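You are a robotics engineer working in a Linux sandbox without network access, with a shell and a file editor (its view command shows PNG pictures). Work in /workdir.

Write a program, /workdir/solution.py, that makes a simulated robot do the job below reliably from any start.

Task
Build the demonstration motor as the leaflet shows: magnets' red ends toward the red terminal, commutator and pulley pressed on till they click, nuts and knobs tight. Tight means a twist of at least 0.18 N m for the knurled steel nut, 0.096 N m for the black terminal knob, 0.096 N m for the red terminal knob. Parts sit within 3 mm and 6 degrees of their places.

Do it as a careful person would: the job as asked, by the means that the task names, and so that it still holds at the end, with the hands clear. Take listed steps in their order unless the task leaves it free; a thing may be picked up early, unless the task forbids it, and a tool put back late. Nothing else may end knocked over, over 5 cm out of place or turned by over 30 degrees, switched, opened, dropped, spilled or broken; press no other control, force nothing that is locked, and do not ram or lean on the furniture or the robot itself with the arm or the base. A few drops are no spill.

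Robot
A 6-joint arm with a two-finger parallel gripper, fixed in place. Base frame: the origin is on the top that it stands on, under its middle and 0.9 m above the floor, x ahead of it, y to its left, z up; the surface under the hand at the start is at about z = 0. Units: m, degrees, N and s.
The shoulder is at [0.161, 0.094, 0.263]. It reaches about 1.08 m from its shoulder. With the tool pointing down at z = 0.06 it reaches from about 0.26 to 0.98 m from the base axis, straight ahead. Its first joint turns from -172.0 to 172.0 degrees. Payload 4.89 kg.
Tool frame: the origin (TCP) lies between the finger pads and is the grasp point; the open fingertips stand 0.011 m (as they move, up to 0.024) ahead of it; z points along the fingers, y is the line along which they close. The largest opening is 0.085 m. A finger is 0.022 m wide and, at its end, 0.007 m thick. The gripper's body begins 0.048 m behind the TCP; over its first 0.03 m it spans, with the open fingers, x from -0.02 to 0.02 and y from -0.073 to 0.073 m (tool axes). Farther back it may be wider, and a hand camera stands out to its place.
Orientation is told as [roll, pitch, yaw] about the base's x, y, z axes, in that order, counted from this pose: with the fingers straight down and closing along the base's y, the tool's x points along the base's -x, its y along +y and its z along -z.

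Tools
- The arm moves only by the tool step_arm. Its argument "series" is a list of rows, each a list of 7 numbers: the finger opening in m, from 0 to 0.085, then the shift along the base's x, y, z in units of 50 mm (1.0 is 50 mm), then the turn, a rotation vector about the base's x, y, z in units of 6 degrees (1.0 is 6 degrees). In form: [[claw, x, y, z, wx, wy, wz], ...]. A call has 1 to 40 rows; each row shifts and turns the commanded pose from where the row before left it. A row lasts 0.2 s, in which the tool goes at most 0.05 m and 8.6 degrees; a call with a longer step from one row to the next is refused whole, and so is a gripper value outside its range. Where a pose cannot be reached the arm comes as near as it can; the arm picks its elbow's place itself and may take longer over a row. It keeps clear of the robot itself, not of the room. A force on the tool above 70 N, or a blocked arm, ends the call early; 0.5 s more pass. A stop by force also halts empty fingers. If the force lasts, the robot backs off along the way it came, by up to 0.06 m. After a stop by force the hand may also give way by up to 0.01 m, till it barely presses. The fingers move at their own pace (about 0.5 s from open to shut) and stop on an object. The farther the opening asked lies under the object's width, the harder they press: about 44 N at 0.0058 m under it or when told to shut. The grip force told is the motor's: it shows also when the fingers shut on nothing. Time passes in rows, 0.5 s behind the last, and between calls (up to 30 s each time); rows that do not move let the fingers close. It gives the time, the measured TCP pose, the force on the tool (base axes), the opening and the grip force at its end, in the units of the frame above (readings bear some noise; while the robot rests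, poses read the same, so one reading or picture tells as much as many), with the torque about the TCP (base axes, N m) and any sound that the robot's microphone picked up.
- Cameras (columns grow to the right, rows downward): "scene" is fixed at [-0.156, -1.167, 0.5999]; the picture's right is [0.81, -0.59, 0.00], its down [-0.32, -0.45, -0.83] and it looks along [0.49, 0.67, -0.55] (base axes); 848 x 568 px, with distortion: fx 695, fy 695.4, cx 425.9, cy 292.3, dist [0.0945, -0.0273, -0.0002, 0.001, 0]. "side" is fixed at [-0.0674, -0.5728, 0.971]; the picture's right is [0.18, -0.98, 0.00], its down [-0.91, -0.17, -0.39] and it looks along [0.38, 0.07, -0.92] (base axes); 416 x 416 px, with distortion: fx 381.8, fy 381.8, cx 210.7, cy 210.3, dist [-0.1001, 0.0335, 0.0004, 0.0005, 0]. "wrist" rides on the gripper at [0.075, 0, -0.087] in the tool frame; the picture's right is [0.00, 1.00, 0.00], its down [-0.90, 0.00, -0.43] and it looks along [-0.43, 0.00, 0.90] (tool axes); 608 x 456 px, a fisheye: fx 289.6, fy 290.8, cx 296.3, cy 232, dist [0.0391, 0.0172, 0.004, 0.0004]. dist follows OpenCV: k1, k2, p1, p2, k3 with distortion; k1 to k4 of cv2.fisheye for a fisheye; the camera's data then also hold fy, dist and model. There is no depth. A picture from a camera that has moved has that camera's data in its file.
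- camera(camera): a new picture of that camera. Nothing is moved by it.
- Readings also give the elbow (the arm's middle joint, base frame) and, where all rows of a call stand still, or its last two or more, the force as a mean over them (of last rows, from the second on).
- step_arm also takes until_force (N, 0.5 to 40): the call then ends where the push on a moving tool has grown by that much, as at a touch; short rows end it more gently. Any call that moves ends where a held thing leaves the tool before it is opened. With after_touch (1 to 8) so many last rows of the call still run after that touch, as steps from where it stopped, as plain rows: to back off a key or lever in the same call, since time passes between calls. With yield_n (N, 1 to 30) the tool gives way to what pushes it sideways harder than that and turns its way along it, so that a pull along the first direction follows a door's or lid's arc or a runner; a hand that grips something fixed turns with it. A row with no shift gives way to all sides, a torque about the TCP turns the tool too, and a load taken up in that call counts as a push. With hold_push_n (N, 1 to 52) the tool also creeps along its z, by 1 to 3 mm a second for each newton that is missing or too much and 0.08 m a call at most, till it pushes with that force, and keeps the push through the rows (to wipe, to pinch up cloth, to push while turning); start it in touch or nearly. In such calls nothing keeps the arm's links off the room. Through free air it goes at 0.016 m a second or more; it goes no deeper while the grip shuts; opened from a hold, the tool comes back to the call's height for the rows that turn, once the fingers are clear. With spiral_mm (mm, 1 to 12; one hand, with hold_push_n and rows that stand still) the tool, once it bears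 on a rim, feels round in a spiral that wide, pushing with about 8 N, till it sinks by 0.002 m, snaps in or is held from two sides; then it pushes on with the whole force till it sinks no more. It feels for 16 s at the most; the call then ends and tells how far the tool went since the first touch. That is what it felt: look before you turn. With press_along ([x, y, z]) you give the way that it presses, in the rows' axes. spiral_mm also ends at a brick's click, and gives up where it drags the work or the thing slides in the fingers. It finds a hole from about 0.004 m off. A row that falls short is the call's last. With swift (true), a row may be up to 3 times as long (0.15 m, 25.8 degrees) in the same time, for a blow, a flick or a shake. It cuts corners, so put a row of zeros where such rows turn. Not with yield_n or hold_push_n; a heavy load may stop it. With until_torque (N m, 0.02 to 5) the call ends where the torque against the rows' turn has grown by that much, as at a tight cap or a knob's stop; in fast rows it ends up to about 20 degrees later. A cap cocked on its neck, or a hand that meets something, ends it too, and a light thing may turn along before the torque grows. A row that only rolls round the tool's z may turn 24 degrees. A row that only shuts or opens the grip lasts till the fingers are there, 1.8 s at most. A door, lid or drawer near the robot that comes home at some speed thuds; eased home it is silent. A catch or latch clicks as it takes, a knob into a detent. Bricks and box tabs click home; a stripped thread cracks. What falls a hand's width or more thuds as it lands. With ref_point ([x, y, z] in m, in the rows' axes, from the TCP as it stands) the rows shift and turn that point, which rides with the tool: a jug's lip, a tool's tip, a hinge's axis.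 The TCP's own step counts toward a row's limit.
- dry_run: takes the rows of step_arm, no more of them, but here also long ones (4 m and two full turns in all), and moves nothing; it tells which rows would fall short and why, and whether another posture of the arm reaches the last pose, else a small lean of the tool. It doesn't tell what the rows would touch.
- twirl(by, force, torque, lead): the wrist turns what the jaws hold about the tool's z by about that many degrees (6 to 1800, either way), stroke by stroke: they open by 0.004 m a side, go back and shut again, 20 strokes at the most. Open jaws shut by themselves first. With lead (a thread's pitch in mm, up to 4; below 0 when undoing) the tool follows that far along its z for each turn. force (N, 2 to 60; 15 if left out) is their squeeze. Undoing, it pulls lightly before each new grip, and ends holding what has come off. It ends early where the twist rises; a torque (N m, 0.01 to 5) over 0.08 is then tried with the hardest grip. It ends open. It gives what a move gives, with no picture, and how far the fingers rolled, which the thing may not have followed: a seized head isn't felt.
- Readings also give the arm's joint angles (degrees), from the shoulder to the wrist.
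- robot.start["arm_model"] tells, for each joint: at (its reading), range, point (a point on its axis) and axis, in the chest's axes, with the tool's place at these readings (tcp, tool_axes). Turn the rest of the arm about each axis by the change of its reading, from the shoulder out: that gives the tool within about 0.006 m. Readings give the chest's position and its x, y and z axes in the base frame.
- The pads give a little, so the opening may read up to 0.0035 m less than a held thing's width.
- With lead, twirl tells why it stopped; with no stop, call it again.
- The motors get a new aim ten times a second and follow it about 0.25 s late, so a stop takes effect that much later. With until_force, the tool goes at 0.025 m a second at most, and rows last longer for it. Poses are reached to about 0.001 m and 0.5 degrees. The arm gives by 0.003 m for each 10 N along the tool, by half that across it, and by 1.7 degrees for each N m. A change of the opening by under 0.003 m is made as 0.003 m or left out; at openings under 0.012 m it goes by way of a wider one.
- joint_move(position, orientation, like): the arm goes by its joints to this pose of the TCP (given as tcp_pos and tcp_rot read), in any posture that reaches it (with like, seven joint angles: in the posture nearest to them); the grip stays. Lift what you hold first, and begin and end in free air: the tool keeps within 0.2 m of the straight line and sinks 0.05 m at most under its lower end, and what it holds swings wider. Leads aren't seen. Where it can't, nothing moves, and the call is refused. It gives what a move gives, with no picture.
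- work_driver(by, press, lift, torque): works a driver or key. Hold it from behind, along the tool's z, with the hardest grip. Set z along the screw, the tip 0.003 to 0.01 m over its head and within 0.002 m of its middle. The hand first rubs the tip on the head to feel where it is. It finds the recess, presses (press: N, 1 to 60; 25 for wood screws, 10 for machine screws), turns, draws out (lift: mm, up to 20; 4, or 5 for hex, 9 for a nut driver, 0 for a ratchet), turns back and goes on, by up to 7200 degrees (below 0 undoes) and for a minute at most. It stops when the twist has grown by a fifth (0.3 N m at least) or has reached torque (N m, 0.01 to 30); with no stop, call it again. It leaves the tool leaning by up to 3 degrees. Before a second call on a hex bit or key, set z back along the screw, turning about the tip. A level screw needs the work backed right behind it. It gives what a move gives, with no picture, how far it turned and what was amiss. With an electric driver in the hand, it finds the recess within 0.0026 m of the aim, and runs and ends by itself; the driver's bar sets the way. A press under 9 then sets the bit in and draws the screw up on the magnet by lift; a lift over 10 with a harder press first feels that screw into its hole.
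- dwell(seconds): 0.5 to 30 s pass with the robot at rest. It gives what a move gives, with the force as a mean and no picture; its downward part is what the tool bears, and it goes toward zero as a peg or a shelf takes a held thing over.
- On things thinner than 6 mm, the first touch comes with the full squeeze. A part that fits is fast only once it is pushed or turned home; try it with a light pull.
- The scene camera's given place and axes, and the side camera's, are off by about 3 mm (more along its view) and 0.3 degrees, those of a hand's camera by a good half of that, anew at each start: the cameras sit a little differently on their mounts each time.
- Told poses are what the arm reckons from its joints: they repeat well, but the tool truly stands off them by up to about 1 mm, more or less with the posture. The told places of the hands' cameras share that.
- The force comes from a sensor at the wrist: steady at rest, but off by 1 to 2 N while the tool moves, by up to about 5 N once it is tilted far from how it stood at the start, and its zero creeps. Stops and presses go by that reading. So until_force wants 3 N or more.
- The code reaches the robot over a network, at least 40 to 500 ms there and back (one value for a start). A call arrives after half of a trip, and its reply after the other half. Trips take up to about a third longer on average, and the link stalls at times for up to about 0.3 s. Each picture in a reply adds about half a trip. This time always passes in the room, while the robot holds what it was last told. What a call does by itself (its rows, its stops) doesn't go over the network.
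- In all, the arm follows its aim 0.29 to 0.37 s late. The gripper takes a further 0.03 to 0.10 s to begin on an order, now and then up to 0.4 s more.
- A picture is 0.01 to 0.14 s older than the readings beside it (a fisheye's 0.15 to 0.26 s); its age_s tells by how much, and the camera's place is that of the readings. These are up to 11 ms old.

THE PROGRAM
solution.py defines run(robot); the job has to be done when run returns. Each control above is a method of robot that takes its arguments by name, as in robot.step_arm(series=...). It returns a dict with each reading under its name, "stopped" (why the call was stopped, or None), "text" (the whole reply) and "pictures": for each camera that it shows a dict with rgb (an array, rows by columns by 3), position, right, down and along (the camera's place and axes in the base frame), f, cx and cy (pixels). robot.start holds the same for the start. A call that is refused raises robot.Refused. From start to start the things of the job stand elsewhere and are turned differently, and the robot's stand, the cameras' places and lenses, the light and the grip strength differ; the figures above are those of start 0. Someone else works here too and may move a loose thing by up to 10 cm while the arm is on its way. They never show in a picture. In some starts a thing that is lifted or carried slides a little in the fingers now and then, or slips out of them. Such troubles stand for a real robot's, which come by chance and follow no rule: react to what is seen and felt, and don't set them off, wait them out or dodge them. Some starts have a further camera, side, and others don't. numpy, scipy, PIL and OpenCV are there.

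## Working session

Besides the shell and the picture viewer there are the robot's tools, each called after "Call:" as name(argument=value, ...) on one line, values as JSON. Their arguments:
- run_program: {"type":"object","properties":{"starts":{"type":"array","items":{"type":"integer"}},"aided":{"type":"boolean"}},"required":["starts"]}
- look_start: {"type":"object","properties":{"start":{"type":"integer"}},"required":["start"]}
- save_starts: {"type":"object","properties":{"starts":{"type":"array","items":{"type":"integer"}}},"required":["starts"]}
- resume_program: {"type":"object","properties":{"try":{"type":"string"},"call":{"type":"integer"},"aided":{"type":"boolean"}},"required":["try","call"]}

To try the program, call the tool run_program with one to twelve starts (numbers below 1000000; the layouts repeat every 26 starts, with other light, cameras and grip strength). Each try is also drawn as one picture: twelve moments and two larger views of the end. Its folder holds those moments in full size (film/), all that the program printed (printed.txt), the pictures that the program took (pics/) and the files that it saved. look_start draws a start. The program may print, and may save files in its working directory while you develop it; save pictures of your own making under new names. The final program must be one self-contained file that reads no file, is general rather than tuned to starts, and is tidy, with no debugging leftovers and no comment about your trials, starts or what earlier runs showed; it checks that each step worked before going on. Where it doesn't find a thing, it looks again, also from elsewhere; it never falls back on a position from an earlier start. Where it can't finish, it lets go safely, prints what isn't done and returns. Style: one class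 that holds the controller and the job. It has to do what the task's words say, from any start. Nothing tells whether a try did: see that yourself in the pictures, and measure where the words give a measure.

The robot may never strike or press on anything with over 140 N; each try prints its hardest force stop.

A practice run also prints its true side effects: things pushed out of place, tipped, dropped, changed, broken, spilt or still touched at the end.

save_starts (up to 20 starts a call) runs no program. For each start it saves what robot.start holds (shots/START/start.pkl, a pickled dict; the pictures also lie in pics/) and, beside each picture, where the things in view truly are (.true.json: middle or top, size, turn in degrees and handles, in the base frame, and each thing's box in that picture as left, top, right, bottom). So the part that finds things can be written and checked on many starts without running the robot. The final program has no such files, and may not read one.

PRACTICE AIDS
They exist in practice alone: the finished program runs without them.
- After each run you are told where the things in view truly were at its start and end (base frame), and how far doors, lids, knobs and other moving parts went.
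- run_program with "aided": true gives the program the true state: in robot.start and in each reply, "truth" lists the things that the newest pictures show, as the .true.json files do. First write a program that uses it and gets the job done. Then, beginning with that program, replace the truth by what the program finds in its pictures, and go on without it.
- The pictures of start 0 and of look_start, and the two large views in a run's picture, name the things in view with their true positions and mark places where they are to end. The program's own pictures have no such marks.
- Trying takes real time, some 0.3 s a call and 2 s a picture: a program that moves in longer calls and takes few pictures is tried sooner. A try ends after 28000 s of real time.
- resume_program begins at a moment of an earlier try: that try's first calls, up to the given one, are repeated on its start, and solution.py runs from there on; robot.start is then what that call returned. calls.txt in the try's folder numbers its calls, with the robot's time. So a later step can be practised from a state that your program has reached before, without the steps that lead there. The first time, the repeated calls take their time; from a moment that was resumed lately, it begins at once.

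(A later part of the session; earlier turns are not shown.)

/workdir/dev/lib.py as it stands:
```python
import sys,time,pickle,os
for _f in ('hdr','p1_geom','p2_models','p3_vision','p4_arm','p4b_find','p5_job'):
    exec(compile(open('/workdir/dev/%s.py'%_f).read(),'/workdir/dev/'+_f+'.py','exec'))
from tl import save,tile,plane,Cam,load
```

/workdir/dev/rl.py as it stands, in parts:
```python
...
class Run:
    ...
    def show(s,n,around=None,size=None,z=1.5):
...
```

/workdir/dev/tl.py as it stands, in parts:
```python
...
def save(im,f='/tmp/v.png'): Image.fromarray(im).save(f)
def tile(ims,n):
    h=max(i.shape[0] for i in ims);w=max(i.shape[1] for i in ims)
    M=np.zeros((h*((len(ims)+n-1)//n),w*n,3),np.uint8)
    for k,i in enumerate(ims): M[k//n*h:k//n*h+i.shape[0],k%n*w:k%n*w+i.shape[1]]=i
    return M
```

Call:
run_program(starts=[5,7,20,22])

```text
start 5: the program ran to its end; ended at 1504 s after 711 calls; force stops 0; side effects: none; picture: runs/027_start5/film.png
truly, at the start (base frame, m): bearing cup middle [0.393, -0.589, 0.01], turned -58.0 degrees; wound rotor middle [0.397, -0.343, 0.068], turned -107.0 degrees; pole shoe middle [0.403, -0.457, 0.023], turned -85.0 degrees; bar magnet middle [0.041, -0.432, 0.008], turned 179.0 degrees; brush holder middle [0.379, -0.768, 0.043], turned 90.0 degrees; bridge pillar middle [0.432, -0.754, 0.048], turned -90.0 degrees; pole shoe middle [0.083, -0.637, 0.023], turned -104.0 degrees; bar magnet middle [0.104, -0.58, 0.008], turned -136.0 degrees; brush holder middle [0.325, -0.768, 0.043], turned 90.0 degrees; bridge pillar middle [0.432, -0.82, 0.048], turned -90.0 degrees; bearing bridge middle [0.317, -0.825, 0.022], turned -90.0 degrees; flanged bush middle [0.431, -0.645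, 0.009], turned -98.0 degrees; copper commutator middle [0.341, -0.264, 0.01], turned -30.0 degrees; knurled steel nut middle [0.053, -0.844, 0.007], turned 31.0 degrees; black terminal knob middle [0.448, -0.564, 0.009], turned 41.0 degrees; knurled steel nut middle [0.072, -0.777, 0.007], turned -78.0 degrees
truly, at the end (base frame, m): bearing cup middle [0.283, -0.575, 0.03], turned -40.0 degrees; wound rotor middle [0.283, -0.575, 0.083], turned -128.0 degrees; pole shoe middle [0.283, -0.544, 0.043], turned 89.0 degrees; bar magnet middle [0.285, -0.5, 0.046], turned -90.0 degrees; brush holder middle [0.253, -0.549, 0.054], turned 139.0 degrees; bridge pillar middle [0.335, -0.576, 0.059], turned -130.0 degrees; pole shoe middle [0.282, -0.604, 0.043], turned -92.0 degrees; bar magnet middle [0.282, -0.649, 0.046], turned -91.0 degrees; brush holder middle [0.312, -0.6, 0.054], turned -41.0 degrees; bridge pillar middle [0.231, -0.574, 0.059], turned -147.0 degrees; bearing bridge middle [0.283, -0.575, 0.101], turned -91.0 degrees; flanged bush middle [0.283, -0.575, 0.107], turned -109.0 degrees; copper commutator middle [0.283, -0.575, 0.08], turned 29.0 degrees; knurled steel nut middle [0.231, -0.573, 0.112], turned 8.0 degrees; black terminal knob middle [0.237, -0.478, 0.037], turned 14.0 degrees; knurled steel nut middle [0.335, -0.575, 0.112], turned -95.0 degrees
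301 the commutator can't be taken where it lies
313 the commutator can't be taken where it lies
325 moving the commutator to where it can be taken better
360 moving the commutator to where it can be taken better
400 moving the commutator to where it can be taken better
613 as the pillar is held, the hand has no room at its place
1373 the motor is built
first nut undo twist [0.08, 0.05, -0.1, -0.1, -0.12, -0.16, -0.16, -0.26, -0.29, -0.35, -0.3, -0.27, -0.26, -0.02]
second nut undo twist [-0.04, -0.15, -0.14, -0.22, -0.27, -0.18, -0.22, -0.28, -0.25, -0.27, -0.23, -0.19, -0.19, 0.42]
red knob undo twist [0.03, 0.03, -0.11, -0.08, -0.11, -0.09, -0.19, -0.1, -0.13, -0.18, -0.15, -0.17, -0.15, 0.31]
black knob undo twist [-0.06, -0.17, -0.12, -0.09, -0.1, -0.1, -0.08, -0.16, -0.13, -0.11, -0.13, -0.1, -0.08, 0.12]

start 7: the program ran to its end; ended at 1717 s after 742 calls; force stops 0; side effects: none; picture: runs/027_start7/film.png
truly, at the start (base frame, m): bearing cup middle [0.348, -0.591, 0.01], turned 160.0 degrees; wound rotor middle [0.289, -0.32, 0.068], turned 23.0 degrees; pole shoe middle [0.22, -0.264, 0.018], turned 89.0 degrees; bar magnet middle [0.351, -0.51, 0.008], turned -89.0 degrees; brush holder middle [0.336, -0.778, 0.043], turned 86.0 degrees; bridge pillar middle [0.39, -0.767, 0.048], turned -94.0 degrees; pole shoe middle [0.186, -0.442, 0.019], turned 91.0 degrees; bar magnet middle [-0.004, -0.514, 0.008], turned -155.0 degrees; brush holder middle [0.282, -0.774, 0.043], turned 86.0 degrees; bridge pillar middle [0.386, -0.833, 0.048], turned -94.0 degrees; bearing bridge middle [0.271, -0.83, 0.022], turned -94.0 degrees; flanged bush middle [0.048, -0.61, 0.009], turned 146.0 degrees; copper commutator middle [0.111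, -0.469, 0.008], turned -38.0 degrees; knurled steel nut middle [0.04, -0.84, 0.007], turned 78.0 degrees; black terminal knob middle [0.098, -0.626, 0.009], turned 172.0 degrees; knurled steel nut middle [0.272, -0.923, 0.007], turned 84.0 degrees
truly, at the end (base frame, m): bearing cup middle [0.231, -0.575, 0.03], turned 178.0 degrees; wound rotor middle [0.231, -0.575, 0.083], turned 7.0 degrees; pole shoe middle [0.232, -0.545, 0.043], turned 90.0 degrees; bar magnet middle [0.231, -0.649, 0.046], turned -90.0 degrees; brush holder middle [0.201, -0.55, 0.054], turned 140.0 degrees; bridge pillar middle [0.284, -0.575, 0.059], turned -144.0 degrees; pole shoe middle [0.232, -0.604, 0.043], turned -90.0 degrees; bar magnet middle [0.232, -0.5, 0.046], turned -90.0 degrees; brush holder middle [0.262, -0.6, 0.054], turned -41.0 degrees; bridge pillar middle [0.179, -0.574, 0.059], turned -151.0 degrees; bearing bridge middle [0.231, -0.575, 0.101], turned 90.0 degrees; flanged bush middle [0.232, -0.575, 0.107], turned 159.0 degrees; copper commutator middle [0.231, -0.575, 0.08], turned 57.0 degrees; knurled steel nut middle [0.283, -0.575, 0.112], turned 67.0 degrees; black terminal knob middle [0.184, -0.479, 0.037], turned 167.0 degrees; knurled steel nut middle [0.179, -0.575, 0.112], turned 56.0 degrees
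152 moving the pole shoe to where it can be taken better
223 moving the pole shoe to where it can be taken better
627 something isn't where it was
658 taking the bridge: the fingers didn't close on it as they should
688 taking the bridge: the fingers didn't close on it as they should
719 taking the bridge: the fingers didn't close on it as they should
750 taking the bridge: the fingers didn't close on it as they should
783 taking the bridge: the fingers didn't close on it as they should
815 taking the bridge: the fingers didn't close on it as they should
1573 the motor is built
first nut undo twist [0.03, -0.12, -0.1, -0.14, -0.14, -0.19, -0.12, -0.17, -0.14, -0.08, -0.08, -0.06, -0.05, 0.09]
second nut undo twist [0.04, -0.05, 0.0, -0.03, -0.04, -0.06, -0.03, -0.02, 0.03, -0.09, -0.16, -0.25, -0.25, 0.22]
red knob undo twist [-0.01, -0.01, -0.16, -0.17, -0.16, -0.17, -0.16, -0.16, -0.16, -0.15, -0.12, -0.12, -0.13, 0.17]
black knob undo twist [0.05, 0.04, -0.1, -0.07, -0.05, -0.03, -0.04, -0.04, -0.1, -0.1, -0.04, -0.12, -0.05, 0.27]

start 20: the program ran to its end; ended at 1580 s after 686 calls; force stops 0; side effects: none; picture: runs/027_start20/film.png
truly, at the start (base frame, m): bearing cup middle [0.535, -0.004, 0.009], turned 36.0 degrees; wound rotor middle [0.562, -0.467, 0.059], turned 53.0 degrees; pole shoe middle [0.466, -0.122, 0.032], turned -34.0 degrees; bar magnet middle [0.357, -0.274, 0.008], turned 83.0 degrees; brush holder middle [0.867, -0.386, 0.043], turned 132.0 degrees; bridge pillar middle [0.897, -0.34, 0.048], turned -48.0 degrees; pole shoe middle [0.772, -0.3, 0.023], turned -104.0 degrees; bar magnet middle [0.664, -0.171, 0.008], turned -164.0 degrees; brush holder middle [0.827, -0.422, 0.043], turned 132.0 degrees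; bridge pillar middle [0.941, -0.389, 0.048], turned -48.0 degrees; bearing bridge middle [0.859, -0.47, 0.022], turned -48.0 degrees; flanged bush middle [0.652, -0.567, 0.009], turned -68.0 degrees; copper commutator middle [0.578, -0.17, 0.017], turned -161.0 degrees; knurled steel nut middle [0.764, -0.488, 0.016], turned 129.0 degrees; black terminal knob middle [0.555, -0.395, 0.009], turned 36.0 degrees; knurled steel nut middle [0.709, -0.588, 0.007], turned -52.0 degrees
truly, at the end (base frame, m): bearing cup middle [0.641, -0.313, 0.03], turned 113.0 degrees; wound rotor middle [0.641, -0.313, 0.083], turned 64.0 degrees; pole shoe middle [0.662, -0.334, 0.043], turned -45.0 degrees; bar magnet middle [0.588, -0.26, 0.046], turned -45.0 degrees; brush holder middle [0.602, -0.316, 0.054], turned -175.0 degrees; bridge pillar middle [0.678, -0.276, 0.059], turned -88.0 degrees; pole shoe middle [0.62, -0.292, 0.043], turned 135.0 degrees; bar magnet middle [0.694, -0.366, 0.046], turned -45.0 degrees; brush holder middle [0.68, -0.31, 0.054], turned 5.0 degrees; bridge pillar middle [0.604, -0.349, 0.059], turned -47.0 degrees; bearing bridge middle [0.641, -0.313, 0.101], turned -45.0 degrees; flanged bush middle [0.641, -0.313, 0.107], turned -63.0 degrees; copper commutator middle [0.641, -0.313, 0.08], turned -125.0 degrees; knurled steel nut middle [0.604, -0.35, 0.112], turned 126.0 degrees; black terminal knob middle [0.539, -0.279, 0.037], turned -13.0 degrees; knurled steel nut middle [0.678, -0.276, 0.112], turned -62.0 degrees
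110 moving the bearing cup to where it can be taken better
434 the commutator didn't click
439 the arm fell short
1441 the motor is built
first nut undo twist [-0.08, -0.1, -0.21, -0.22, -0.21, -0.22, -0.21, -0.25, -0.23, -0.26, -0.19, -0.18, -0.16, -0.12]
second nut undo twist [-0.15, -0.14, -0.26, -0.26, -0.25, -0.25, -0.27, -0.28, -0.24, -0.27, -0.19, -0.23, -0.15, 0.17]
red knob undo twist [-0.08, -0.08, -0.15, -0.17, -0.19, -0.08, -0.14, -0.19, -0.13, -0.16, -0.15, -0.18, -0.16, 0.07]
black knob undo twist [-0.09, -0.27, -0.27, -0.27, -0.26, -0.22, -0.24, -0.24, -0.23, -0.21, -0.19, -0.18, -0.16, 0.02]

start 22: the program ran to its end; ended at 1866 s after 792 calls; force stops 0; side effects: none; picture: runs/027_start22/film.png
truly, at the start (base frame, m): bearing cup middle [0.538, -0.456, 0.01], turned -62.0 degrees; wound rotor middle [0.578, 0.081, 0.059], turned -142.0 degrees; pole shoe middle [0.456, 0.003, 0.008], turned 149.0 degrees; bar magnet middle [0.458, -0.141, 0.017], turned -118.0 degrees; brush holder middle [0.813, -0.361, 0.043], turned 132.0 degrees; bridge pillar middle [0.843, -0.315, 0.048], turned -48.0 degrees; pole shoe middle [0.688, -0.2, 0.023], turned 134.0 degrees; bar magnet middle [0.517, -0.084, 0.017], turned 64.0 degrees; brush holder middle [0.773, -0.397, 0.043], turned 132.0 degrees; bridge pillar middle [0.887, -0.364, 0.048], turned -48.0 degrees; bearing bridge middle [0.806, -0.445, 0.022], turned -48.0 degrees; flanged bush middle [0.932, -0.443, 0.009], turned -158.0 degrees; copper commutator middle [0.306, -0.396, 0.008], turned 70.0 degrees; knurled steel nut middle [0.582, -0.481, 0.007], turned 140.0 degrees; black terminal knob middle [0.509, -0.378, 0.009], turned -179.0 degrees; knurled steel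 nut middle [0.62, -0.553, 0.007], turned -60.0 degrees
truly, at the end (base frame, m): bearing cup middle [0.605, -0.278, 0.03], turned -8.0 degrees; wound rotor middle [0.606, -0.278, 0.083], turned -153.0 degrees; pole shoe middle [0.584, -0.257, 0.043], turned 135.0 degrees; bar magnet middle [0.658, -0.331, 0.046], turned -45.0 degrees; brush holder middle [0.567, -0.281, 0.054], turned -174.0 degrees; bridge pillar middle [0.642, -0.241, 0.059], turned -93.0 degrees; pole shoe middle [0.626, -0.299, 0.043], turned -45.0 degrees; bar magnet middle [0.552, -0.225, 0.046], turned -45.0 degrees; brush holder middle [0.644, -0.275, 0.054], turned 5.0 degrees; bridge pillar middle [0.568, -0.315, 0.059], turned -104.0 degrees; bearing bridge middle [0.606, -0.278, 0.101], turned -46.0 degrees; flanged bush middle [0.606, -0.278, 0.107], turned 155.0 degrees; copper commutator middle [0.606, -0.278, 0.08], turned 69.0 degrees; knurled steel nut middle [0.569, -0.314, 0.112], turned 124.0 degrees; black terminal knob middle [0.504, -0.243, 0.037], turned 170.0 degrees; knurled steel nut middle [0.642, -0.241, 0.112], turned -125.0 degrees
176 moving the pole shoe to where it can be taken better
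214 moving the pole shoe to where it can be taken better
760 the flanged bush didn't go in
819 the flanged bush didn't go in
877 the flanged bush didn't go in
935 the flanged bush didn't go in
938 the flanged bush won't go in as it is held
960 moving the flanged bush to where it can be taken better
1723 the motor is built
first nut undo twist [-0.04, -0.14, -0.11, -0.17, -0.2, -0.15, -0.14, -0.18, -0.21, -0.22, -0.15, -0.13, -0.1, 0.36]
second nut undo twist [-0.01, -0.14, -0.13, -0.13, -0.2, -0.14, -0.17, -0.23, -0.17, -0.16, -0.17, -0.17, -0.19, 0.25]
red knob undo twist [-0.02, -0.11, -0.1, -0.02, -0.05, -0.14, -0.09, -0.07, -0.07, -0.16, -0.11, -0.13, -0.13, 0.24]
black knob undo twist [-0.05, -0.11, -0.07, -0.09, -0.15, -0.11, -0.14, -0.12, -0.1, -0.07, -0.09, -0.04, -0.05, 0.12]
```

```bash
cd /workdir/runs; for s in 5 7 20 22; do echo "--- $s"; grep -n "screw_down.*'by'" 027_start$s/log.txt | cut -c1-330; done; cat 027_start7/calls.txt | grep -n twirl | head -5; ls 027_start7
```

```text
--- 5
649:  #428 t870 screw_down {'by': 160, 'force': 15, 'torque': 0.306, 'lead': 0.7500000000000001} n0 tcp [  0.3  53.2 136.4] F[ 0.5 -0.1  0.4] Tz0.00 w38.0 j7 -5 fingers rolled: 160.0 strokes: 2
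652:  #431 t892 screw_down {'by': 160, 'force': 15, 'torque': 0.306, 'lead': 0.7500000000000001} n0 tcp [ -0.   53.4 135. ] F[ 0.4 -0.3 -0.4] Tz-0.03 w38.8 j7 -51 fingers rolled: 130.0 strokes: 3 stopped: the twist at the wrist rose to the torque asked for
698:  #466 t992 screw_down {'by': 160, 'force': 15, 'torque': 0.306, 'lead': 0.7500000000000001} n0 tcp [  0.3 -51.  134.6] F[-0.1 -0.6  0. ] Tz-0.02 w38.0 j7 -5 fingers rolled: 160.0 strokes: 2
701:  #469 t1014 screw_down {'by': 160, 'force': 15, 'torque': 0.306, 'lead': 0.7500000000000001} n0 tcp [ -0.3 -50.9 136.1] F[ 0.4 -0.1 -0.7] Tz-0.02 w38.8 j7 -58 fingers rolled: 130.0 strokes: 3 stopped: the twist at the wrist rose to the torque asked for
808:  #553 t1182 screw_down {'by': 105, 'force': 15, 'torque': 0.1632, 'lead': 1.0333333333333339} n0 tcp [ 96.8 -47.   59.7] F[ 0.1 -0.  -0.1] Tz-0.01 w30.8 j7 -36 fingers rolled: 105.0 strokes: 2
811:  #556 t1193 screw_down {'by': 105, 'force': 15, 'torque': 0.1632, 'lead': 1.0333333333333339} n0 tcp [ 96.8 -47.2  59.4] F[ 0.3 -0.1 -0.4] Tz-0.03 w30.8 j7 -36 fingers rolled: 105.0 strokes: 2
814:  #559 t1208 screw_down {'by': 105, 'force': 15, 'torque': 0.1632, 'lead': 1.0333333333333339} n0 tcp [ 96.  -46.9  60.6] F[ 0.3 -0.5 -0.2] Tz-0.01 w30.0 j7 -138 fingers rolled: 0.0 strokes: 2 stopped: the twist at the wrist rose to the torque asked for
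883:  #615 t1336 screw_down {'by': 125, 'force': 15, 'torque': 0.1632, 'lead': 1.0333333333333339} n0 tcp [-96.1 -46.8  59.3] F[ 0.2 -0.7 -0.1] Tz-0.01 w29.6 j7 66 fingers rolled: 125.0 strokes: 2
886:  #618 t1353 screw_down {'by': 125, 'force': 15, 'torque': 0.1632, 'lead': 1.0333333333333339} n0 tcp [-95.9 -46.7  59.9] F[ 0.4 -0.5 -0.1] Tz-0.04 w30.4 j7 38 fingers rolled: 77.0 strokes: 3 stopped: the twist at the wrist rose to the torque asked for
--- 7
675:  #455 t1019 screw_down {'by': 160, 'force': 15, 'torque': 0.306, 'lead': 0.7500000000000001} n0 tcp [ -1.7  52.6 135.3] F[-0.6 -0.5  0.5] Tz0.00 w38.8 j7 -6 fingers rolled: 160.0 strokes: 2
678:  #458 t1040 screw_down {'by': 160, 'force': 15, 'torque': 0.306, 'lead': 0.7500000000000001} n0 tcp [ -1.3  52.8 134.8] F[-0.8  0.1 -0. ] Tz0.02 w38.1 j7 -72 fingers rolled: 126.0 strokes: 3 stopped: the twist at the wrist rose to the torque asked for
724:  #493 t1147 screw_down {'by': 160, 'force': 15, 'torque': 0.306, 'lead': 0.7500000000000001} n0 tcp [ -1.1 -51.  136.1] F[-0.4 -0.2  0.2] Tz0.00 w38.8 j7 -6 fingers rolled: 160.0 strokes: 2
727:  #496 t1168 screw_down {'by': 160, 'force': 15, 'torque': 0.306, 'lead': 0.7500000000000001} n0 tcp [ -0.8 -50.1 135.2] F[-0.6 -0.3  0.1] Tz0.02 w38.1 j7 -73 fingers rolled: 125.0 strokes: 3 stopped: the twist at the wrist rose to the torque asked for
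834:  #580 t1356 screw_down {'by': 105, 'force': 15, 'torque': 0.1632, 'lead': 1.0333333333333339} n0 tcp [ 94.2 -47.7  60.3] F[-0.7 -0.4 -0. ] Tz-0.01 w29.7 j7 -41 fingers rolled: 105.0 strokes: 2
837:  #583 t1367 screw_down {'by': 105, 'force': 15, 'torque': 0.1632, 'lead': 1.0333333333333339} n0 tcp [ 94.8 -47.   59.8] F[-1.1 -0.3  0.4] Tz0.02 w29.7 j7 -41 fingers rolled: 105.0 strokes: 2
840:  #586 t1382 screw_down {'by': 105, 'force': 15, 'torque': 0.1632, 'lead': 1.0333333333333339} n0 tcp [ 95.2 -48.   59.2] F[-0.7 -0.4 -0.2] Tz0.00 w29.7 j7 -141 fingers rolled: 1.0 strokes: 2 stopped: the twist at the wrist rose to the torque asked for
914:  #646 t1530 screw_down {'by': 125, 'force': 15, 'torque': 0.1632, 'lead': 1.0333333333333339} n0 tcp [-97.1 -46.8  60.1] F[-0.8 -0.6 -0.7] Tz0.00 w29.7 j7 59 fingers rolled: 125.0 strokes: 2
917:  #649 t1550 screw_down {'by': 125, 'force': 15, 'torque': 0.1632, 'lead': 1.0333333333333339} n0 tcp [-97.1 -47.1  59.5] F[-0.8 -0.3 -0.4] Tz0.00 w30.4 j7 59 fingers rolled: 79.0 strokes: 3 stopped: the twist at the wrist rose to the torque asked for
--- 20
604:  #396 t881 screw_down {'by': 160, 'force': 15, 'torque': 0.306, 'lead': 0.7500000000000001} n0 tcp [  0.6  52.6 134. ] F[ 0.  -0.  -1.4] Tz-0.03 w38.0 j7 -6 fingers rolled: 160.0 strokes: 2
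607:  #399 t902 screw_down {'by': 160, 'force': 15, 'torque': 0.306, 'lead': 0.7500000000000001} n0 tcp [  0.2  52.6 135.1] F[ 0.3  0.  -0.9] Tz-0.06 w39.2 j7 -77 fingers rolled: 127.0 strokes: 3 stopped: the twist at the wrist rose to the torque asked for
653:  #434 t1009 screw_down {'by': 160, 'force': 15, 'torque': 0.306, 'lead': 0.7500000000000001} n0 tcp [  1.  -51.  135.7] F[-0.4  0.1 -0.7] Tz-0.07 w38.0 j7 -5 fingers rolled: 160.0 strokes: 2
656:  #437 t1030 screw_down {'by': 160, 'force': 15, 'torque': 0.306, 'lead': 0.7500000000000001} n0 tcp [  0.  -51.1 135. ] F[-0.   0.4 -0.7] Tz-0.07 w39.2 j7 -56 fingers rolled: 133.0 strokes: 3 stopped: the twist at the wrist rose to the torque asked for
763:  #521 t1215 screw_down {'by': 105, 'force': 15, 'torque': 0.1632, 'lead': 1.0333333333333339} n0 tcp [ 96.3 -47.8  59.5] F[-0.5  0.5 -1.4] Tz-0.04 w29.5 j7 -39 fingers rolled: 105.0 strokes: 2
766:  #524 t1226 screw_down {'by': 105, 'force': 15, 'torque': 0.1632, 'lead': 1.0333333333333339} n0 tcp [ 95.6 -48.2  59.3] F[-0.4  0.5 -1.4] Tz-0.05 w29.5 j7 -39 fingers rolled: 105.0 strokes: 2
769:  #527 t1241 screw_down {'by': 105, 'force': 15, 'torque': 0.1632, 'lead': 1.0333333333333339} n0 tcp [ 95.3 -47.6  58.8] F[-0.5  0.4 -1.3] Tz-0.06 w29.5 j7 -134 fingers rolled: 1.0 strokes: 2 stopped: the twist at the wrist rose to the torque asked for
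843:  #587 t1390 screw_down {'by': 125, 'force': 15, 'torque': 0.1632, 'lead': 1.0333333333333339} n0 tcp [-95.8 -47.4  59.6] F[-0.3  0.6 -0.6] Tz-0.09 w31.1 j7 61 fingers rolled: 125.0 strokes: 2
846:  #590 t1402 screw_down {'by': 125, 'force': 15, 'torque': 0.1632, 'lead': 1.0333333333333339} n0 tcp [-96.1 -48.2  58.9] F[-0.2  0.7 -0.6] Tz-0.09 w29.5 j7 60 fingers rolled: 125.0 strokes: 2
849:  #593 t1418 screw_down {'by': 125, 'force': 15, 'torque': 0.1632, 'lead': 1.0333333333333339} n0 tcp [-95.8 -47.4  60.2] F[-0.4  0.7 -1. ] Tz-0.09 w30.8 j7 -28 fingers rolled: 20.0 strokes: 2 stopped: the twist at the wrist rose to the torque asked for
--- 22
737:  #498 t1151 screw_down {'by': 160, 'force': 15, 'torque': 0.306, 'lead': 0.7500000000000001} n0 tcp [  1.3  53.1 135.5] F[ 0.   0.8 -0.3] Tz-0.01 w38.1 j7 -5 fingers rolled: 160.0 strokes: 2
740:  #501 t1164 screw_down {'by': 160, 'force': 15, 'torque': 0.306, 'lead': 0.7500000000000001} n0 tcp [ -0.2  53.2 135. ] F[ 0.1  0.9 -0.5] Tz0.00 w39.6 j7 -5 fingers rolled: 160.0 strokes: 2
743:  #504 t1185 screw_down {'by': 160, 'force': 15, 'torque': 0.306, 'lead': 0.7500000000000001} n0 tcp [  0.   53.1 135.2] F[ 0.2  0.7 -0.3] Tz0.00 w39.2 j7 -122 fingers rolled: 63.0 strokes: 2 stopped: the twist at the wrist rose to the torque asked for
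793:  #541 t1293 screw_down {'by': 160, 'force': 15, 'torque': 0.306, 'lead': 0.7500000000000001} n0 tcp [ -0.1 -50.8 135.3] F[ 0.1  0.2 -0.3] Tz0.00 w38.1 j7 -5 fingers rolled: 160.0 strokes: 2
796:  #544 t1315 screw_down {'by': 160, 'force': 15, 'torque': 0.306, 'lead': 0.7500000000000001} n0 tcp [ -0.5 -51.1 135.4] F[ 0.2  0.5 -0.3] Tz-0.01 w39.2 j7 -54 fingers rolled: 123.0 strokes: 3 stopped: the twist at the wrist rose to the torque asked for
910:  #634 t1512 screw_down {'by': 105, 'force': 15, 'torque': 0.1632, 'lead': 1.0333333333333339} n0 tcp [ 96.  -46.9  60. ] F[ 0.5  0.5 -0.5] Tz-0.01 w30.7 j7 -39 fingers rolled: 105.0 strokes: 2
913:  #637 t1524 screw_down {'by': 105, 'force': 15, 'torque': 0.1632, 'lead': 1.0333333333333339} n0 tcp [ 96.3 -46.6  59.7] F[ 0.2  0.3 -0.5] Tz0.00 w30.7 j7 -39 fingers rolled: 105.0 strokes: 2
916:  #640 t1541 screw_down {'by': 105, 'force': 15, 'torque': 0.1632, 'lead': 1.0333333333333339} n0 tcp [ 96.3 -47.1  59.8] F[ 0.2  0.5 -0.2] Tz-0.01 w30.3 j7 -120 fingers rolled: 32.0 strokes: 2 stopped: the twist at the wrist rose to the torque asked for
985:  #696 t1682 screw_down {'by': 125, 'force': 15, 'torque': 0.1632, 'lead': 1.0333333333333339} n0 tcp [-95.6 -46.4  59.2] F[ 0.4  0.2 -0. ] Tz-0.01 w29.6 j7 61 fingers rolled: 125.0 strokes: 2
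988:  #699 t1700 screw_down {'by': 125, 'force': 15, 'torque': 0.1632, 'lead': 1.0333333333333339} n0 tcp [-95.3 -47.1  60. ] F[ 0.5  0.1 -0.2] Tz0.01 w30.3 j7 37 fingers rolled: 80.0 strokes: 3 stopped: the twist at the wrist rose to the torque asked for
455:455 1018.7 s twirl
458:458 1040.0 s twirl
493:493 1146.6 s twirl
496:496 1168.5 s twirl
580:580 1356.2 s twirl
calls.txt
film
film.png
log.txt
pics
printed.txt
solution.py
states.pkl
```

```bash
cd /workdir/runs; awk '/second pillar: done/,/bridge: done/' 027_start7/log.txt | cut -c1-210 | head -120
```

```text
== t618 [1096 s real, cpu 98] second pillar: done
   plan bridge [254.2  32.6  22.8] tilt 0 cost 4.1 w24 gap 12 lean 0/0 leeway 0.075 cpu 3.1
  #286 t627 pick/travel  n21 tcp [251.9  13.2 109.3] F[-0.3  0.6  0.8] Tz-0.01 w36.4 j7 -83
   pic 107 pick/look
   review ['bridge 0.09 GONE']
== t627 [1108 s real, cpu 101] something isn't where it was
  #288 t632 look_round/look_at/travel  n14 tcp [263.1 114.6 156.9] F[-0.5  0.3  0.6] Tz-0.01 w85.1 j7 -4
   pic 108 look_round/look_at/look
  #290 t635 look_round/look_at/travel  n8 tcp [207.3  14.8 157. ] F[-0.3  0.7  0.7] Tz-0.01 w85.1 j7 4
   pic 109 look_round/look_at/look
  #292 t638 look_round/look_at/travel  n8 tcp [300.7 -41.7 157. ] F[-0.3  0.4  1. ] Tz0.00 w85.1 j7 -0
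   pic 110 look_round/look_at/look
  #294 t642 look_round/look_at/travel  n8 tcp [336.   30.5 158.4] F[-0.3  0.4  0.5] Tz0.00 w85.1 j7 3
   pic 111 look_round/look_at/look
   base True [ 0.6  0.1 -0.6] -0.37 like 0.71
     guess bridge [245.  23.  23.] tilt 0 score 0.97
   find_parts missing [] cpu 1
   plan bridge [245.1  23.4  23.1] tilt 0 cost 2.1 w24 gap 12 lean 0/0 leeway 0.075 cpu 0.8
  #296 t648 pick/travel  n17 tcp [245.1  44.2 102.1] F[-0.2  0.1  0.9] Tz-0.01 w36.0 j7 -82
   pic 112 pick/look
  #298 t652 pick/feel {'until_force': 6} n13 tcp [245.4  43.5  37.7] F[-0.5  0.3  0.9] Tz0.00 w36.0 j7 -82
  #299 t654 pick/set_fingers  n2 tcp [245.4  43.6  38. ] F[-0.6  0.3  1.3] Tz0.01 w31.8 j7 -82
  #300 t655 pick/set_fingers  n2 tcp [245.4  43.6  37.9] F[-0.7  0.2  0.8] Tz-0.01 w36.4 j7 -82
  #301 t658 pick/abandon/feel {'until_force': 15} n8 tcp [245.1  43.1  72.5] F[-0.1  0.5  0. ] Tz0.00 w36.4 j7 -82
== t658 [1144 s real, cpu 104] taking the bridge: the fingers didn't close on it as they should
  #302 t662 look_round/look_at/travel  n15 tcp [274.1  87.7  89.4] F[-0.6  0.7  0.5] Tz0.00 w85.1 j7 -7
   pic 113 look_round/look_at/look
  #304 t665 look_round/look_at/travel  n8 tcp [235.1  12.6  88.6] F[-0.2  0.4  0.2] Tz-0.01 w85.1 j7 4
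   pic 114 look_round/look_at/look
  #306 t668 look_round/look_at/travel  n7 tcp [298.9 -28.2  88.7] F[-0.4  0.3  1. ] Tz-0.01 w85.1 j7 1
   pic 115 look_round/look_at/look
  #308 t672 look_round/look_at/travel  n7 tcp [329.4  24.7  93.8] F[-0.1  0.3  0.4] Tz0.00 w85.1 j7 2
   pic 116 look_round/look_at/look
   base True [ 0.  -0.3  0.4] 0.28 like 0.73
     guess bridge [245.  22.  23.] tilt 0 score 0.98
   find_parts missing [] cpu 1
   plan bridge [245.4  22.1  22.6] tilt 0 cost 2.2 w24 gap 12 lean 0/0 leeway 0.074 cpu 0.7
  #310 t678 pick/travel  n17 tcp [245.2  43.1 101.9] F[-0.5  0.1  0.5] Tz0.01 w36.4 j7 98
   pic 117 pick/look
  #312 t682 pick/feel {'until_force': 6} n14 tcp [245.4  42.2  36.4] F[-0.7  0.4  1. ] Tz0.00 w36.4 j7 98
  #313 t684 pick/set_fingers  n2 tcp [245.4  42.3  36.7] F[-0.   0.8  1.9] Tz0.03 w31.8 j7 98
  #314 t686 pick/set_fingers  n2 tcp [245.4  42.3  36.6] F[-0.3  0.7  1.1] Tz-0.01 w36.4 j7 98
  #315 t688 pick/abandon/feel {'until_force': 15} n7 tcp [245.3  42.6  71.6] F[-0.1  0.3  0.3] Tz-0.01 w36.4 j7 98
== t688 [1180 s real, cpu 107] taking the bridge: the fingers didn't close on it as they should
  #316 t693 look_round/look_at/travel  n19 tcp [285.7  86.7  88.1] F[-0.3  0.5  0.8] Tz0.00 w85.1 j7 -7
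   pic 118 look_round/look_at/look
  #318 t696 look_round/look_at/travel  n8 tcp [233.2  22.6  88.5] F[-0.4  0.4  0.4] Tz-0.01 w85.1 j7 4
   pic 119 look_round/look_at/look
  #320 t699 look_round/look_at/travel  n7 tcp [287.9 -30.   88.3] F[-0.3  0.2  1. ] Tz0.01 w85.1 j7 0
   pic 120 look_round/look_at/look
  #322 t702 look_round/look_at/travel  n7 tcp [329.6  12.4  93.2] F[-0.1  0.5  0.3] Tz0.01 w85.1 j7 2
   pic 121 look_round/look_at/look
   base True [0.  0.2 0. ] 0.04 like 0.61
     guess bridge [246.  22.  23.] tilt 0 score 0.92
   find_parts missing [] cpu 1
   plan bridge [245.5  21.8  22.8] tilt 0 cost 6.1 w24 gap 12 lean 0/0 leeway 0.074 cpu 0.9
  #324 t709 pick/travel  n17 tcp [246.2  42.2 101.5] F[-0.4  0.5  0.6] Tz-0.01 w36.4 j7 -82
   pic 122 pick/look
  #326 t713 pick/feel {'until_force': 6} n13 tcp [245.6  42.4  37.5] F[-0.2  0.1  1.3] Tz0.02 w36.4 j7 -82
  #327 t715 pick/set_fingers  n2 tcp [245.5  42.5  37.5] F[-0.1  1.2  1.6] Tz-0.02 w31.8 j7 -82
  #328 t717 pick/set_fingers  n2 tcp [245.5  42.4  37.4] F[-0.5  0.3  0.9] Tz0.00 w36.4 j7 -82
  #329 t719 pick/abandon/feel {'until_force': 15} n7 tcp [244.9  42.2  72.1] F[-0.4  0.   0.2] Tz-0.02 w36.4 j7 -82
== t719 [1218 s real, cpu 111] taking the bridge: the fingers didn't close on it as they should
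  #330 t724 look_round/look_at/travel  n16 tcp [238.9  43.7  88.5] F[-0.4  0.1  0.4] Tz0.00 w85.1 j7 6
   pic 123 look_round/look_at/look
  #332 t727 look_round/look_at/travel  n7 tcp [267.  -26.7  88.8] F[-0.4  0.2  0.7] Tz0.00 w85.1 j7 1
   pic 124 look_round/look_at/look
  #334 t730 look_round/look_at/travel  n7 tcp [326.2  -9.   93.1] F[-0.2  0.2  0.5] Tz0.01 w85.1 j7 0
   pic 125 look_round/look_at/look
  #336 t733 look_round/look_at/travel  n9 tcp [296.3  93.8  91. ] F[-0.6  0.2  1.4] Tz0.04 w85.1 j7 -4
   pic 126 look_round/look_at/look
   base True [ 0.6 -0.1  0.3] 0.01 like 0.80
     guess bridge [245.  21.  22.] tilt 0 score 0.96
   find_parts missing [] cpu 1
   plan bridge [245.4  21.2  22. ] tilt 0 cost 6.2 w24 gap 12 lean 0/0 leeway 0.074 cpu 0.8
  #338 t740 pick/travel  n19 tcp [245.   41.6 101.1] F[-0.1  0.1  0.8] Tz0.01 w36.0 j7 98
   pic 127 pick/look
  #340 t745 pick/feel {'until_force': 6} n14 tcp [245.1  41.5  36.4] F[-0.5  0.6  1.3] Tz0.01 w36.0 j7 98
  #341 t746 pick/set_fingers  n2 tcp [245.1  41.5  36.8] F[-0.6  0.6  1.7] Tz0.02 w31.8 j7 98
  #342 t748 pick/set_fingers  n2 tcp [245.1  41.5  36.7] F[-0.6  0.4  1.2] Tz0.01 w36.4 j7 98
  #343 t750 pick/abandon/feel {'until_force': 15} n8 tcp [245.1  41.7  72.2] F[-0.6 -0.1  0.3] Tz0.00 w36.4 j7 98
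== t750 [1258 s real, cpu 114] taking the bridge: the fingers didn't close on it as they should
  #344 t755 look_round/look_at/travel  n17 tcp [239.3  45.1  87.5] F[-0.6  0.1  0.3] Tz-0.01 w85.1 j7 6
   pic 128 look_round/look_at/look
  #346 t758 look_round/look_at/travel  n7 tcp [263.2 -26.1  88.1] F[-0.6  0.4  0.6] Tz0.00 w85.1 j7 1
   pic 129 look_round/look_at/look
  #348 t761 look_round/look_at/travel  n7 tcp [324.4 -12.4  93. ] F[-0.   0.2  0.4] Tz0.00 w85.1 j7 0
   pic 130 look_round/look_at/look
  #350 t765 look_round/look_at/travel  n9 tcp [298.5  91.4  91. ] F[-0.7  0.1  1.1] Tz0.03 w85.1 j7 -4
   pic 131 look_round/look_at/look
   base True [-0.1 -0.1  0.2] 0.06 like 0.78
     guess bridge [245.  21.  22.] tilt 0 score 0.93
   find_parts missing [] cpu 1
   plan bridge [245.2  21.   21.8] tilt 0 None cpu 0.9
   plan bridge [245.2  21.   21.8] tilt 0 cost 6.0 w24 gap 12 lean 23/23 leeway 0.039 cpu 1.7
  #352 t773 pick/travel  n15 tcp [246.6  61.4 100.5] F[-0.1 -0.2  1.9] Tz-0.02 w36.0 j7 -74
   pic 132 pick/look
  #354 t777 pick/feel {'until_force': 6} n13 tcp [246.1  49.   39.4] F[ 0.1 -0.3  2.2] Tz-0.01 w36.0 j7 -74
  #355 t778 pick/set_fingers  n2 tcp [245.7  48.8  39.7] F[0.7 0.  2.2] Tz0.12 w31.8 j7 -74
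  #356 t780 pick/set_fingers  n2 tcp [245.7  48.8  39.6] F[ 0.1 -0.2  2. ] Tz-0.01 w36.4 j7 -74
  #357 t783 pick/abandon/feel {'until_force': 15} n7 tcp [246.6  62.2  72.3] F[-0.2  0.   1.4] Tz0.00 w36.4 j7 -73
== t783 [1301 s real, cpu 119] taking the bridge: the fingers didn't close on it as they should
  #358 t787 look_round/look_at/travel  n15 tcp [266.7  82.7  87.8] F[-0.2  0.2  0.1] Tz0.01 w84.7 j7 -7
   pic 133 look_round/look_at/look
  #360 t790 look_round/look_at/travel  n8 tcp [237.6   2.9  88.2] F[-0.2  0.   0.7] Tz0.00 w84.7 j7 3
   pic 134 look_round/look_at/look
  #362 t793 look_round/look_at/travel  n7 tcp [307.  -28.1  87.8] F[-0.5 -0.1  0.6] Tz-0.01 w84.7 j7 1
   pic 135 look_round/look_at/look
  #364 t796 look_round/look_at/travel  n7 tcp [326.6  31.1  93. ] F[-0.1  0.2  0.5] Tz0.02 w84.7 j7 3
   pic 136 look_round/look_at/look
   base True [-0.4  0.2 -0.5] -0.14 like 0.68
     guess bridge [245.  22.  23.] tilt 0 score 0.96
   find_parts missing [] cpu 1
   plan bridge [245.3  21.9  22.9] tilt 0 None cpu 0.9
   plan bridge [245.3  21.9  22.9] tilt 0 cost 6.3 w24 gap 12 lean 22/22 leeway 0.039 cpu 1.7
  #366 t805 pick/travel  n18 tcp [245.8  62.6 102.6] F[-0.4 -0.5  1.8] Tz-0.05 w36.4 j7 107
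   pic 137 pick/look
  #368 t810 pick/feel {'until_force': 6} n15 tcp [245.6  48.2  40.1] F[-0.3 -0.1  2.3] Tz-0.01 w36.4 j7 106
  #369 t811 pick/set_fingers  n2 tcp [245.6  48.5  40.4] F[ 0.2 -0.2  2.5] Tz0.00 w31.8 j7 106
  #370 t813 pick/set_fingers  n2 tcp [245.6  48.5  40.4] F[-0.1 -0.3  2.2] Tz-0.01 w36.4 j7 106
```

```bash
cd /workdir/runs; awk '/commutator: done/,/second pillar: done/' 027_start7/log.txt | cut -c1-190 | grep -v "follow\|   base" | head -90; cd ../dev; cat > v.py <<'E'
from rl import *
r=Run(sys.argv[1]); ims=[r.show(int(n),z=1) for n in sys.argv[2:]]; save(tile(ims,2))
E
python3 v.py 027_start7 99 103 107 108
```

```text
== t428 [740 s real, cpu 75] commutator: done
   plan brush holder [198.5  51.5  44.7] tilt 0 cost 4.0 w16 gap 12 lean 8/8 leeway 0.157 cpu 1.2
   plan brush holder [202.3 105.1  44. ] tilt 0 cost 4.0 w16 gap 12 lean 8/8 leeway 0.145 cpu 0.3
  #208 t434 pick/travel  n14 tcp [171.6  54.1 144.5] F[-0.1  0.   0.8] Tz0.00 w26.9 j7 12
   pic 81 pick/look
  #210 t438 pick/feel {'until_force': 6} n14 tcp [176.2  53.   80.4] F[-0.2  0.1  0.9] Tz-0.01 w26.9 j7 11
  #211 t440 pick/set_fingers  n2 tcp [176.2  53.   80.5] F[-0.   0.2  1.4] Tz0.00 w16.1 j7 11
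   pic 82 pick/look
  #213 t446 insert/travel  n23 tcp [ 41.5  49.6 172.3] part [ 38.   44.2 102.3] F[ 0.3 -0.6  0.6] Tz-0.03 w16.1 j7 141
   pic 83 insert/take_aim/look
  #215 t448 insert/move  n2 tcp [ 40.7  49.3 171.7] part [ 37.1  43.9 101.6] F[ 0.4 -0.3  0.8] Tz-0.01 w16.1 j7 142
  #216 t451 insert/feel {'until_force': 8} n12 tcp [ 41.2  49.7 112.1] part [36.9 44.7 42. ] F[ 0.2 -0.1  1.3] Tz-0.01 w16.1 j7 142
   pic 84 insert/take_aim/look
  #218 t454 insert/approach/move  n2 tcp [ 41.2  49.4 106.8] part [37.4 44.3 36.3] F[0.6 0.2 1.3] Tz0.02 w16.1 j7 141
  #219 t455 insert/lower/feel {'until_force': 5} n5 tcp [41.2 49.7 99.5] part [37.3 44.5 29. ] F[-0.1  0.2  0. ] Tz-0.02 w16.1 j7 141 stopped in row 4: touch
   pic 85 insert/lower/look
  #221 t474 insert/lower/spiral {'hold_push_n': 10, 'spiral_mm': 4} n3 tcp [38.6 48.  90. ] part [36.1 43.3 19.8] F[0.1 0.9 8.2] Tz0.03 w16.1 j7 142 the tool went since the first touch: [-0.
  #222 t475 spiral/ease_off/move  n2 tcp [38.  48.1 90. ] part [35.5 43.4 19.8] F[ 3.5 -6.3  3.7] Tz0.01 w16.1 j7 141
  #223 t476 insert/lower/feel {'until_force': 5} n2 tcp [38.3 48.5 90. ] part [35.6 43.5 19.9] F[ 1.4 -3.4  1. ] Tz0.00 w16.1 j7 142 stopped in row 2: touch
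   pic 86 insert/lower/look
  #225 t479 insert/finish/move  n3 tcp [38.  46.3 91.3] part [35.  42.4 21. ] F[-1.1 -3.1 -1. ] Tz-0.01 w16.1 j7 141
  #226 t480 insert/finish/feel {'until_force': 5} n2 tcp [38.1 47.  89.8] part [35.3 42.9 19.5] F[ 0.1 -1.   1.8] Tz-0.01 w16.1 j7 141 stopped in row 2: touch
  #227 t482 release/set_fingers  n2 tcp [37.9 47.  89.7] F[ 0.1 -0.3  1.2] Tz0.00 w24.1 j7 141
  #228 t483 release/move  n3 tcp [ 41.5  50.4 124.5] F[-0.3 -0.2  0.8] Tz-0.04 w24.1 j7 141
   pic 87 stands/look
   confirms brush holder True 1 0.76 [ 0.1  0.7 -0.1] at [37.3 44.4 20. ]
== t483 [849 s real, cpu 79] first brush holder: done
   plan brush holder [202.4 104.3  43.8] tilt 0 cost 3.7 w16 gap 12 lean 8/8 leeway 0.145 cpu 0.3
  #230 t490 pick/travel  n23 tcp [176.  107.1 143.7] F[-0.4  0.8  0.3] Tz0.03 w28.0 j7 15
   pic 88 pick/look
  #232 t494 pick/feel {'until_force': 6} n13 tcp [180.7 106.5  78.4] F[0.1 0.2 1. ] Tz0.02 w28.0 j7 15
  #233 t495 pick/set_fingers  n2 tcp [180.7 106.5  78.4] F[0.2 0.3 1.1] Tz0.01 w16.1 j7 15
   pic 89 pick/look
  #235 t500 insert/travel  n16 tcp [-42.8 -48.9 198.9] part [-37.3 -44.3 130.1] F[-0.3  0.4 -0.4] Tz0.04 w16.1 j7 -55
   pic 90 insert/take_aim/look
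  #237 t502 insert/move  n2 tcp [-43.2 -49.2 198.8] part [-37.9 -44.7 129.6] F[-0.1 -0.1 -0.4] Tz0.02 w16.1 j7 -55
  #238 t507 insert/feel {'until_force': 8} n18 tcp [-42.7 -49.4 110.7] part [-36.8 -44.8  41.5] F[0.1 0.3 0. ] Tz0.00 w16.1 j7 -55
   pic 91 insert/take_aim/look
  #240 t509 insert/approach/move  n2 tcp [-45.7 -51.9 114.6] part [-37.6 -44.4  36.3] F[-0.2  0.6 -0.9] Tz0.01 w16.1 j7 -56
  #241 t511 insert/lower/feel {'until_force': 5} n5 tcp [-45.5 -52.  106.8] part [-37.4 -44.5  28.5] F[-0.1  0.8  1.5] Tz-0.01 w16.1 j7 -56 stopped in row 4: touch
   pic 92 insert/lower/look
  #243 t519 insert/lower/spiral {'hold_push_n': 10, 'spiral_mm': 4} n3 tcp [-43.4 -48.1  97.2] part [-34.1 -40.9  19.4] F[-0.9  1.1  7.2] Tz0.00 w16.1 j7 -56 the tool went since the first to
  #244 t520 spiral/ease_off/move  n2 tcp [-43.3 -48.1  98.8] part [-34.  -40.8  21. ] F[ 0.2  1.  -0.2] Tz-0.01 w16.1 j7 -56
  #245 t522 insert/lower/feel {'until_force': 5} n2 tcp [-43.3 -48.2  97. ] part [-34.  -40.9  19.2] F[-0.2  0.8  1.3] Tz0.01 w16.1 j7 -56 stopped in row 2: touch
   pic 93 insert/lower/look
  #247 t524 insert/finish/move  n3 tcp [-40.5 -46.1 100.4] part [-35.3 -41.6  21.8] F[ 4.3 -3.1 -2.1] Tz0.00 w16.1 j7 -54
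  #248 t526 insert/finish/feel {'until_force': 5} n2 tcp [-41.  -47.2  97. ] part [-35.9 -43.5  18.3] F[ 2.6 -0.9  0.7] Tz0.02 w16.1 j7 -54 stopped in row 2: touch
  #249 t527 release/set_fingers  n2 tcp [-42.7 -48.3  97. ] F[0.2 0.1 0.5] Tz0.03 w24.1 j7 -54
  #250 t528 release/move  n3 tcp [-46.7 -52.4 131.9] F[-0.3  0.1  0. ] Tz-0.01 w24.1 j7 -54
   pic 94 stands/look
   confirms brush holder True 1 0.79 [ 0.  -0.6  0.5] at [-37.3 -44.4  20. ]
== t528 [930 s real, cpu 81] second brush holder: done
   plan pillar [257.5 153.9  48.5] tilt 0 cost 3.4 w16 gap 12 lean 0/0 leeway 0.026 cpu 4.8
   plan pillar [191.6 158.5  48.1] tilt 0 cost 2.4 w16 gap 12 lean 0/0 leeway 0.086 cpu 4.6
  #252 t542 pick/travel  n15 tcp [190.7 158.3 153.2] F[-0.1 -0.1  0.6] Tz0.00 w28.0 j7 -5
   pic 95 pick/look
  #254 t547 pick/feel {'until_force': 6} n14 tcp [191.3 159.2  89.3] F[-0.5  0.6  1. ] Tz0.00 w28.0 j7 -5
  #255 t548 pick/set_fingers  n2 tcp [191.3 159.2  89.5] F[-0.4  0.5  1.2] Tz0.01 w16.1 j7 -5
   pic 96 pick/look
  #257 t553 insert/travel  n14 tcp [ -0.6  52.6 221.4] part [  0.1  51.6 141. ] F[-0.3  0.3  0.3] Tz0.00 w16.1 j7 39
  #258 t554 insert/feel {'until_force': 8} n2 tcp [ -0.6  52.6 214.2] part [  0.1  51.6 133.8] F[0.  0.4 0.8] Tz0.01 w16.1 j7 39
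   pic 97 insert/take_aim/look
  #260 t556 insert/approach/move  n2 tcp [ -0.3  52.8 207.8] part [ -0.2  52.6 127.4] F[0.  0.3 0.7] Tz0.00 w16.1 j7 38
  #261 t558 insert/lower/feel {'until_force': 5} n24 tcp [ -0.4  52.9 201. ] part [ -0.1  52.6 120.6] F[0.  0.4 0.6] Tz-0.01 w16.1 j7 38 stopped in row 4: touch
   pic 98 insert/lower/look
  #263 t571 insert/lower/spiral {'hold_push_n': 10, 'spiral_mm': 4} n3 tcp [ -0.3  52.2 120.7] part [ 0.  51.6 40.2] F[-0.5  0.5  0.8] Tz0.00 w16.1 j7 38
  #264 t574 insert/lower/feel {'until_force': 5} n6 tcp [ -0.   52.1 100.2] part [ 0.4 51.5 19.7] F[-0.1  0.5  2. ] Tz0.01 w16.1 j7 38 stopped in row 6: touch
   pic 99 insert/lower/look
  #266 t576 release/set_fingers  n2 tcp [ -0.9  52.7 100.2] F[-0.3  0.3  1. ] Tz0.02 w23.4 j7 38
  #267 t577 release/move  n3 tcp [  0.3  52.3 135.2] F[-0.2  0.1  0.1] Tz-0.01 w24.1 j7 38
   pic 100 stands/look
   confirms pillar True 1 0.67 [-0.2  0.2  0.4] at [ 0. 52. 20.]
== t577 [1016 s real, cpu 92] first pillar: done
   plan pillar [257.4 153.6  48.2] tilt 0 cost 3.3 w16 gap 12 lean 0/0 leeway 0.026 cpu 4.1
  #269 t586 pick/travel  n13 tcp [256.5 154.1 153.5] F[-0.3  0.5  1. ] Tz0.01 w28.0 j7 -4
   pic 101 pick/look
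   review ['bridge 0.49']
  #271 t590 pick/feel {'until_force': 6} n14 tcp [255.5 154.   88.4] F[-0.1  0.6  0.9] Tz0.00 w27.6 j7 -4
  #272 t591 pick/set_fingers  n2 tcp [255.6 154.1  88.9] F[-0.3  0.3  1.3] Tz-0.01 w16.1 j7 -5
   pic 102 pick/look
  #274 t596 insert/travel  n15 tcp [ -0.7 -51.5 220.3] part [ -0.6 -51.9 140.6] F[-0.4  0.6  0.5] Tz0.00 w15.7 j7 29
  #275 t597 insert/feel {'until_force': 8} n2 tcp [  0.1 -51.5 214.1] part [  0.2 -51.9 134.4] F[0.  0.3 0.7] Tz0.00 w15.7 j7 29
   pic 103 insert/take_aim/look
  #277 t599 insert/approach/move  n2 tcp [  0.7 -51.6 208.5] part [  0.2 -51.6 127.7] F[-0.4  0.1  0.6] Tz-0.01 w15.7 j7 27
  #278 t601 insert/lower/feel {'until_force': 5} n24 tcp [  1.1 -51.4 202.2] part [  0.8 -51.4 121.4] F[-0.1  0.2  1.7] Tz-0.01 w15.7 j7 27 stopped in row 3: touch
   pic 104 insert/lower/look
  #280 t612 insert/lower/spiral {'hold_push_n': 10, 'spiral_mm': 4} n3 tcp [  1.6 -52.4 121.6] part [  2.8 -53.5  40.9] F[-0.   0.6  2.7] Tz0.01 w15.7 j7 27 the tool went since the first tou
  #281 t615 insert/lower/feel {'until_force': 5} n6 tcp [  1.5 -52.5 100.1] part [  2.7 -53.6  19.4] F[-0.2  0.3  1.3] Tz0.00 w15.7 j7 27 stopped in row 6: touch
   pic 105 insert/lower/look
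  #283 t617 release/set_fingers  n2 tcp [  1.5 -52.4 100.1] F[-0.2  0.2  0.7] Tz0.00 w23.4 j7 27
```

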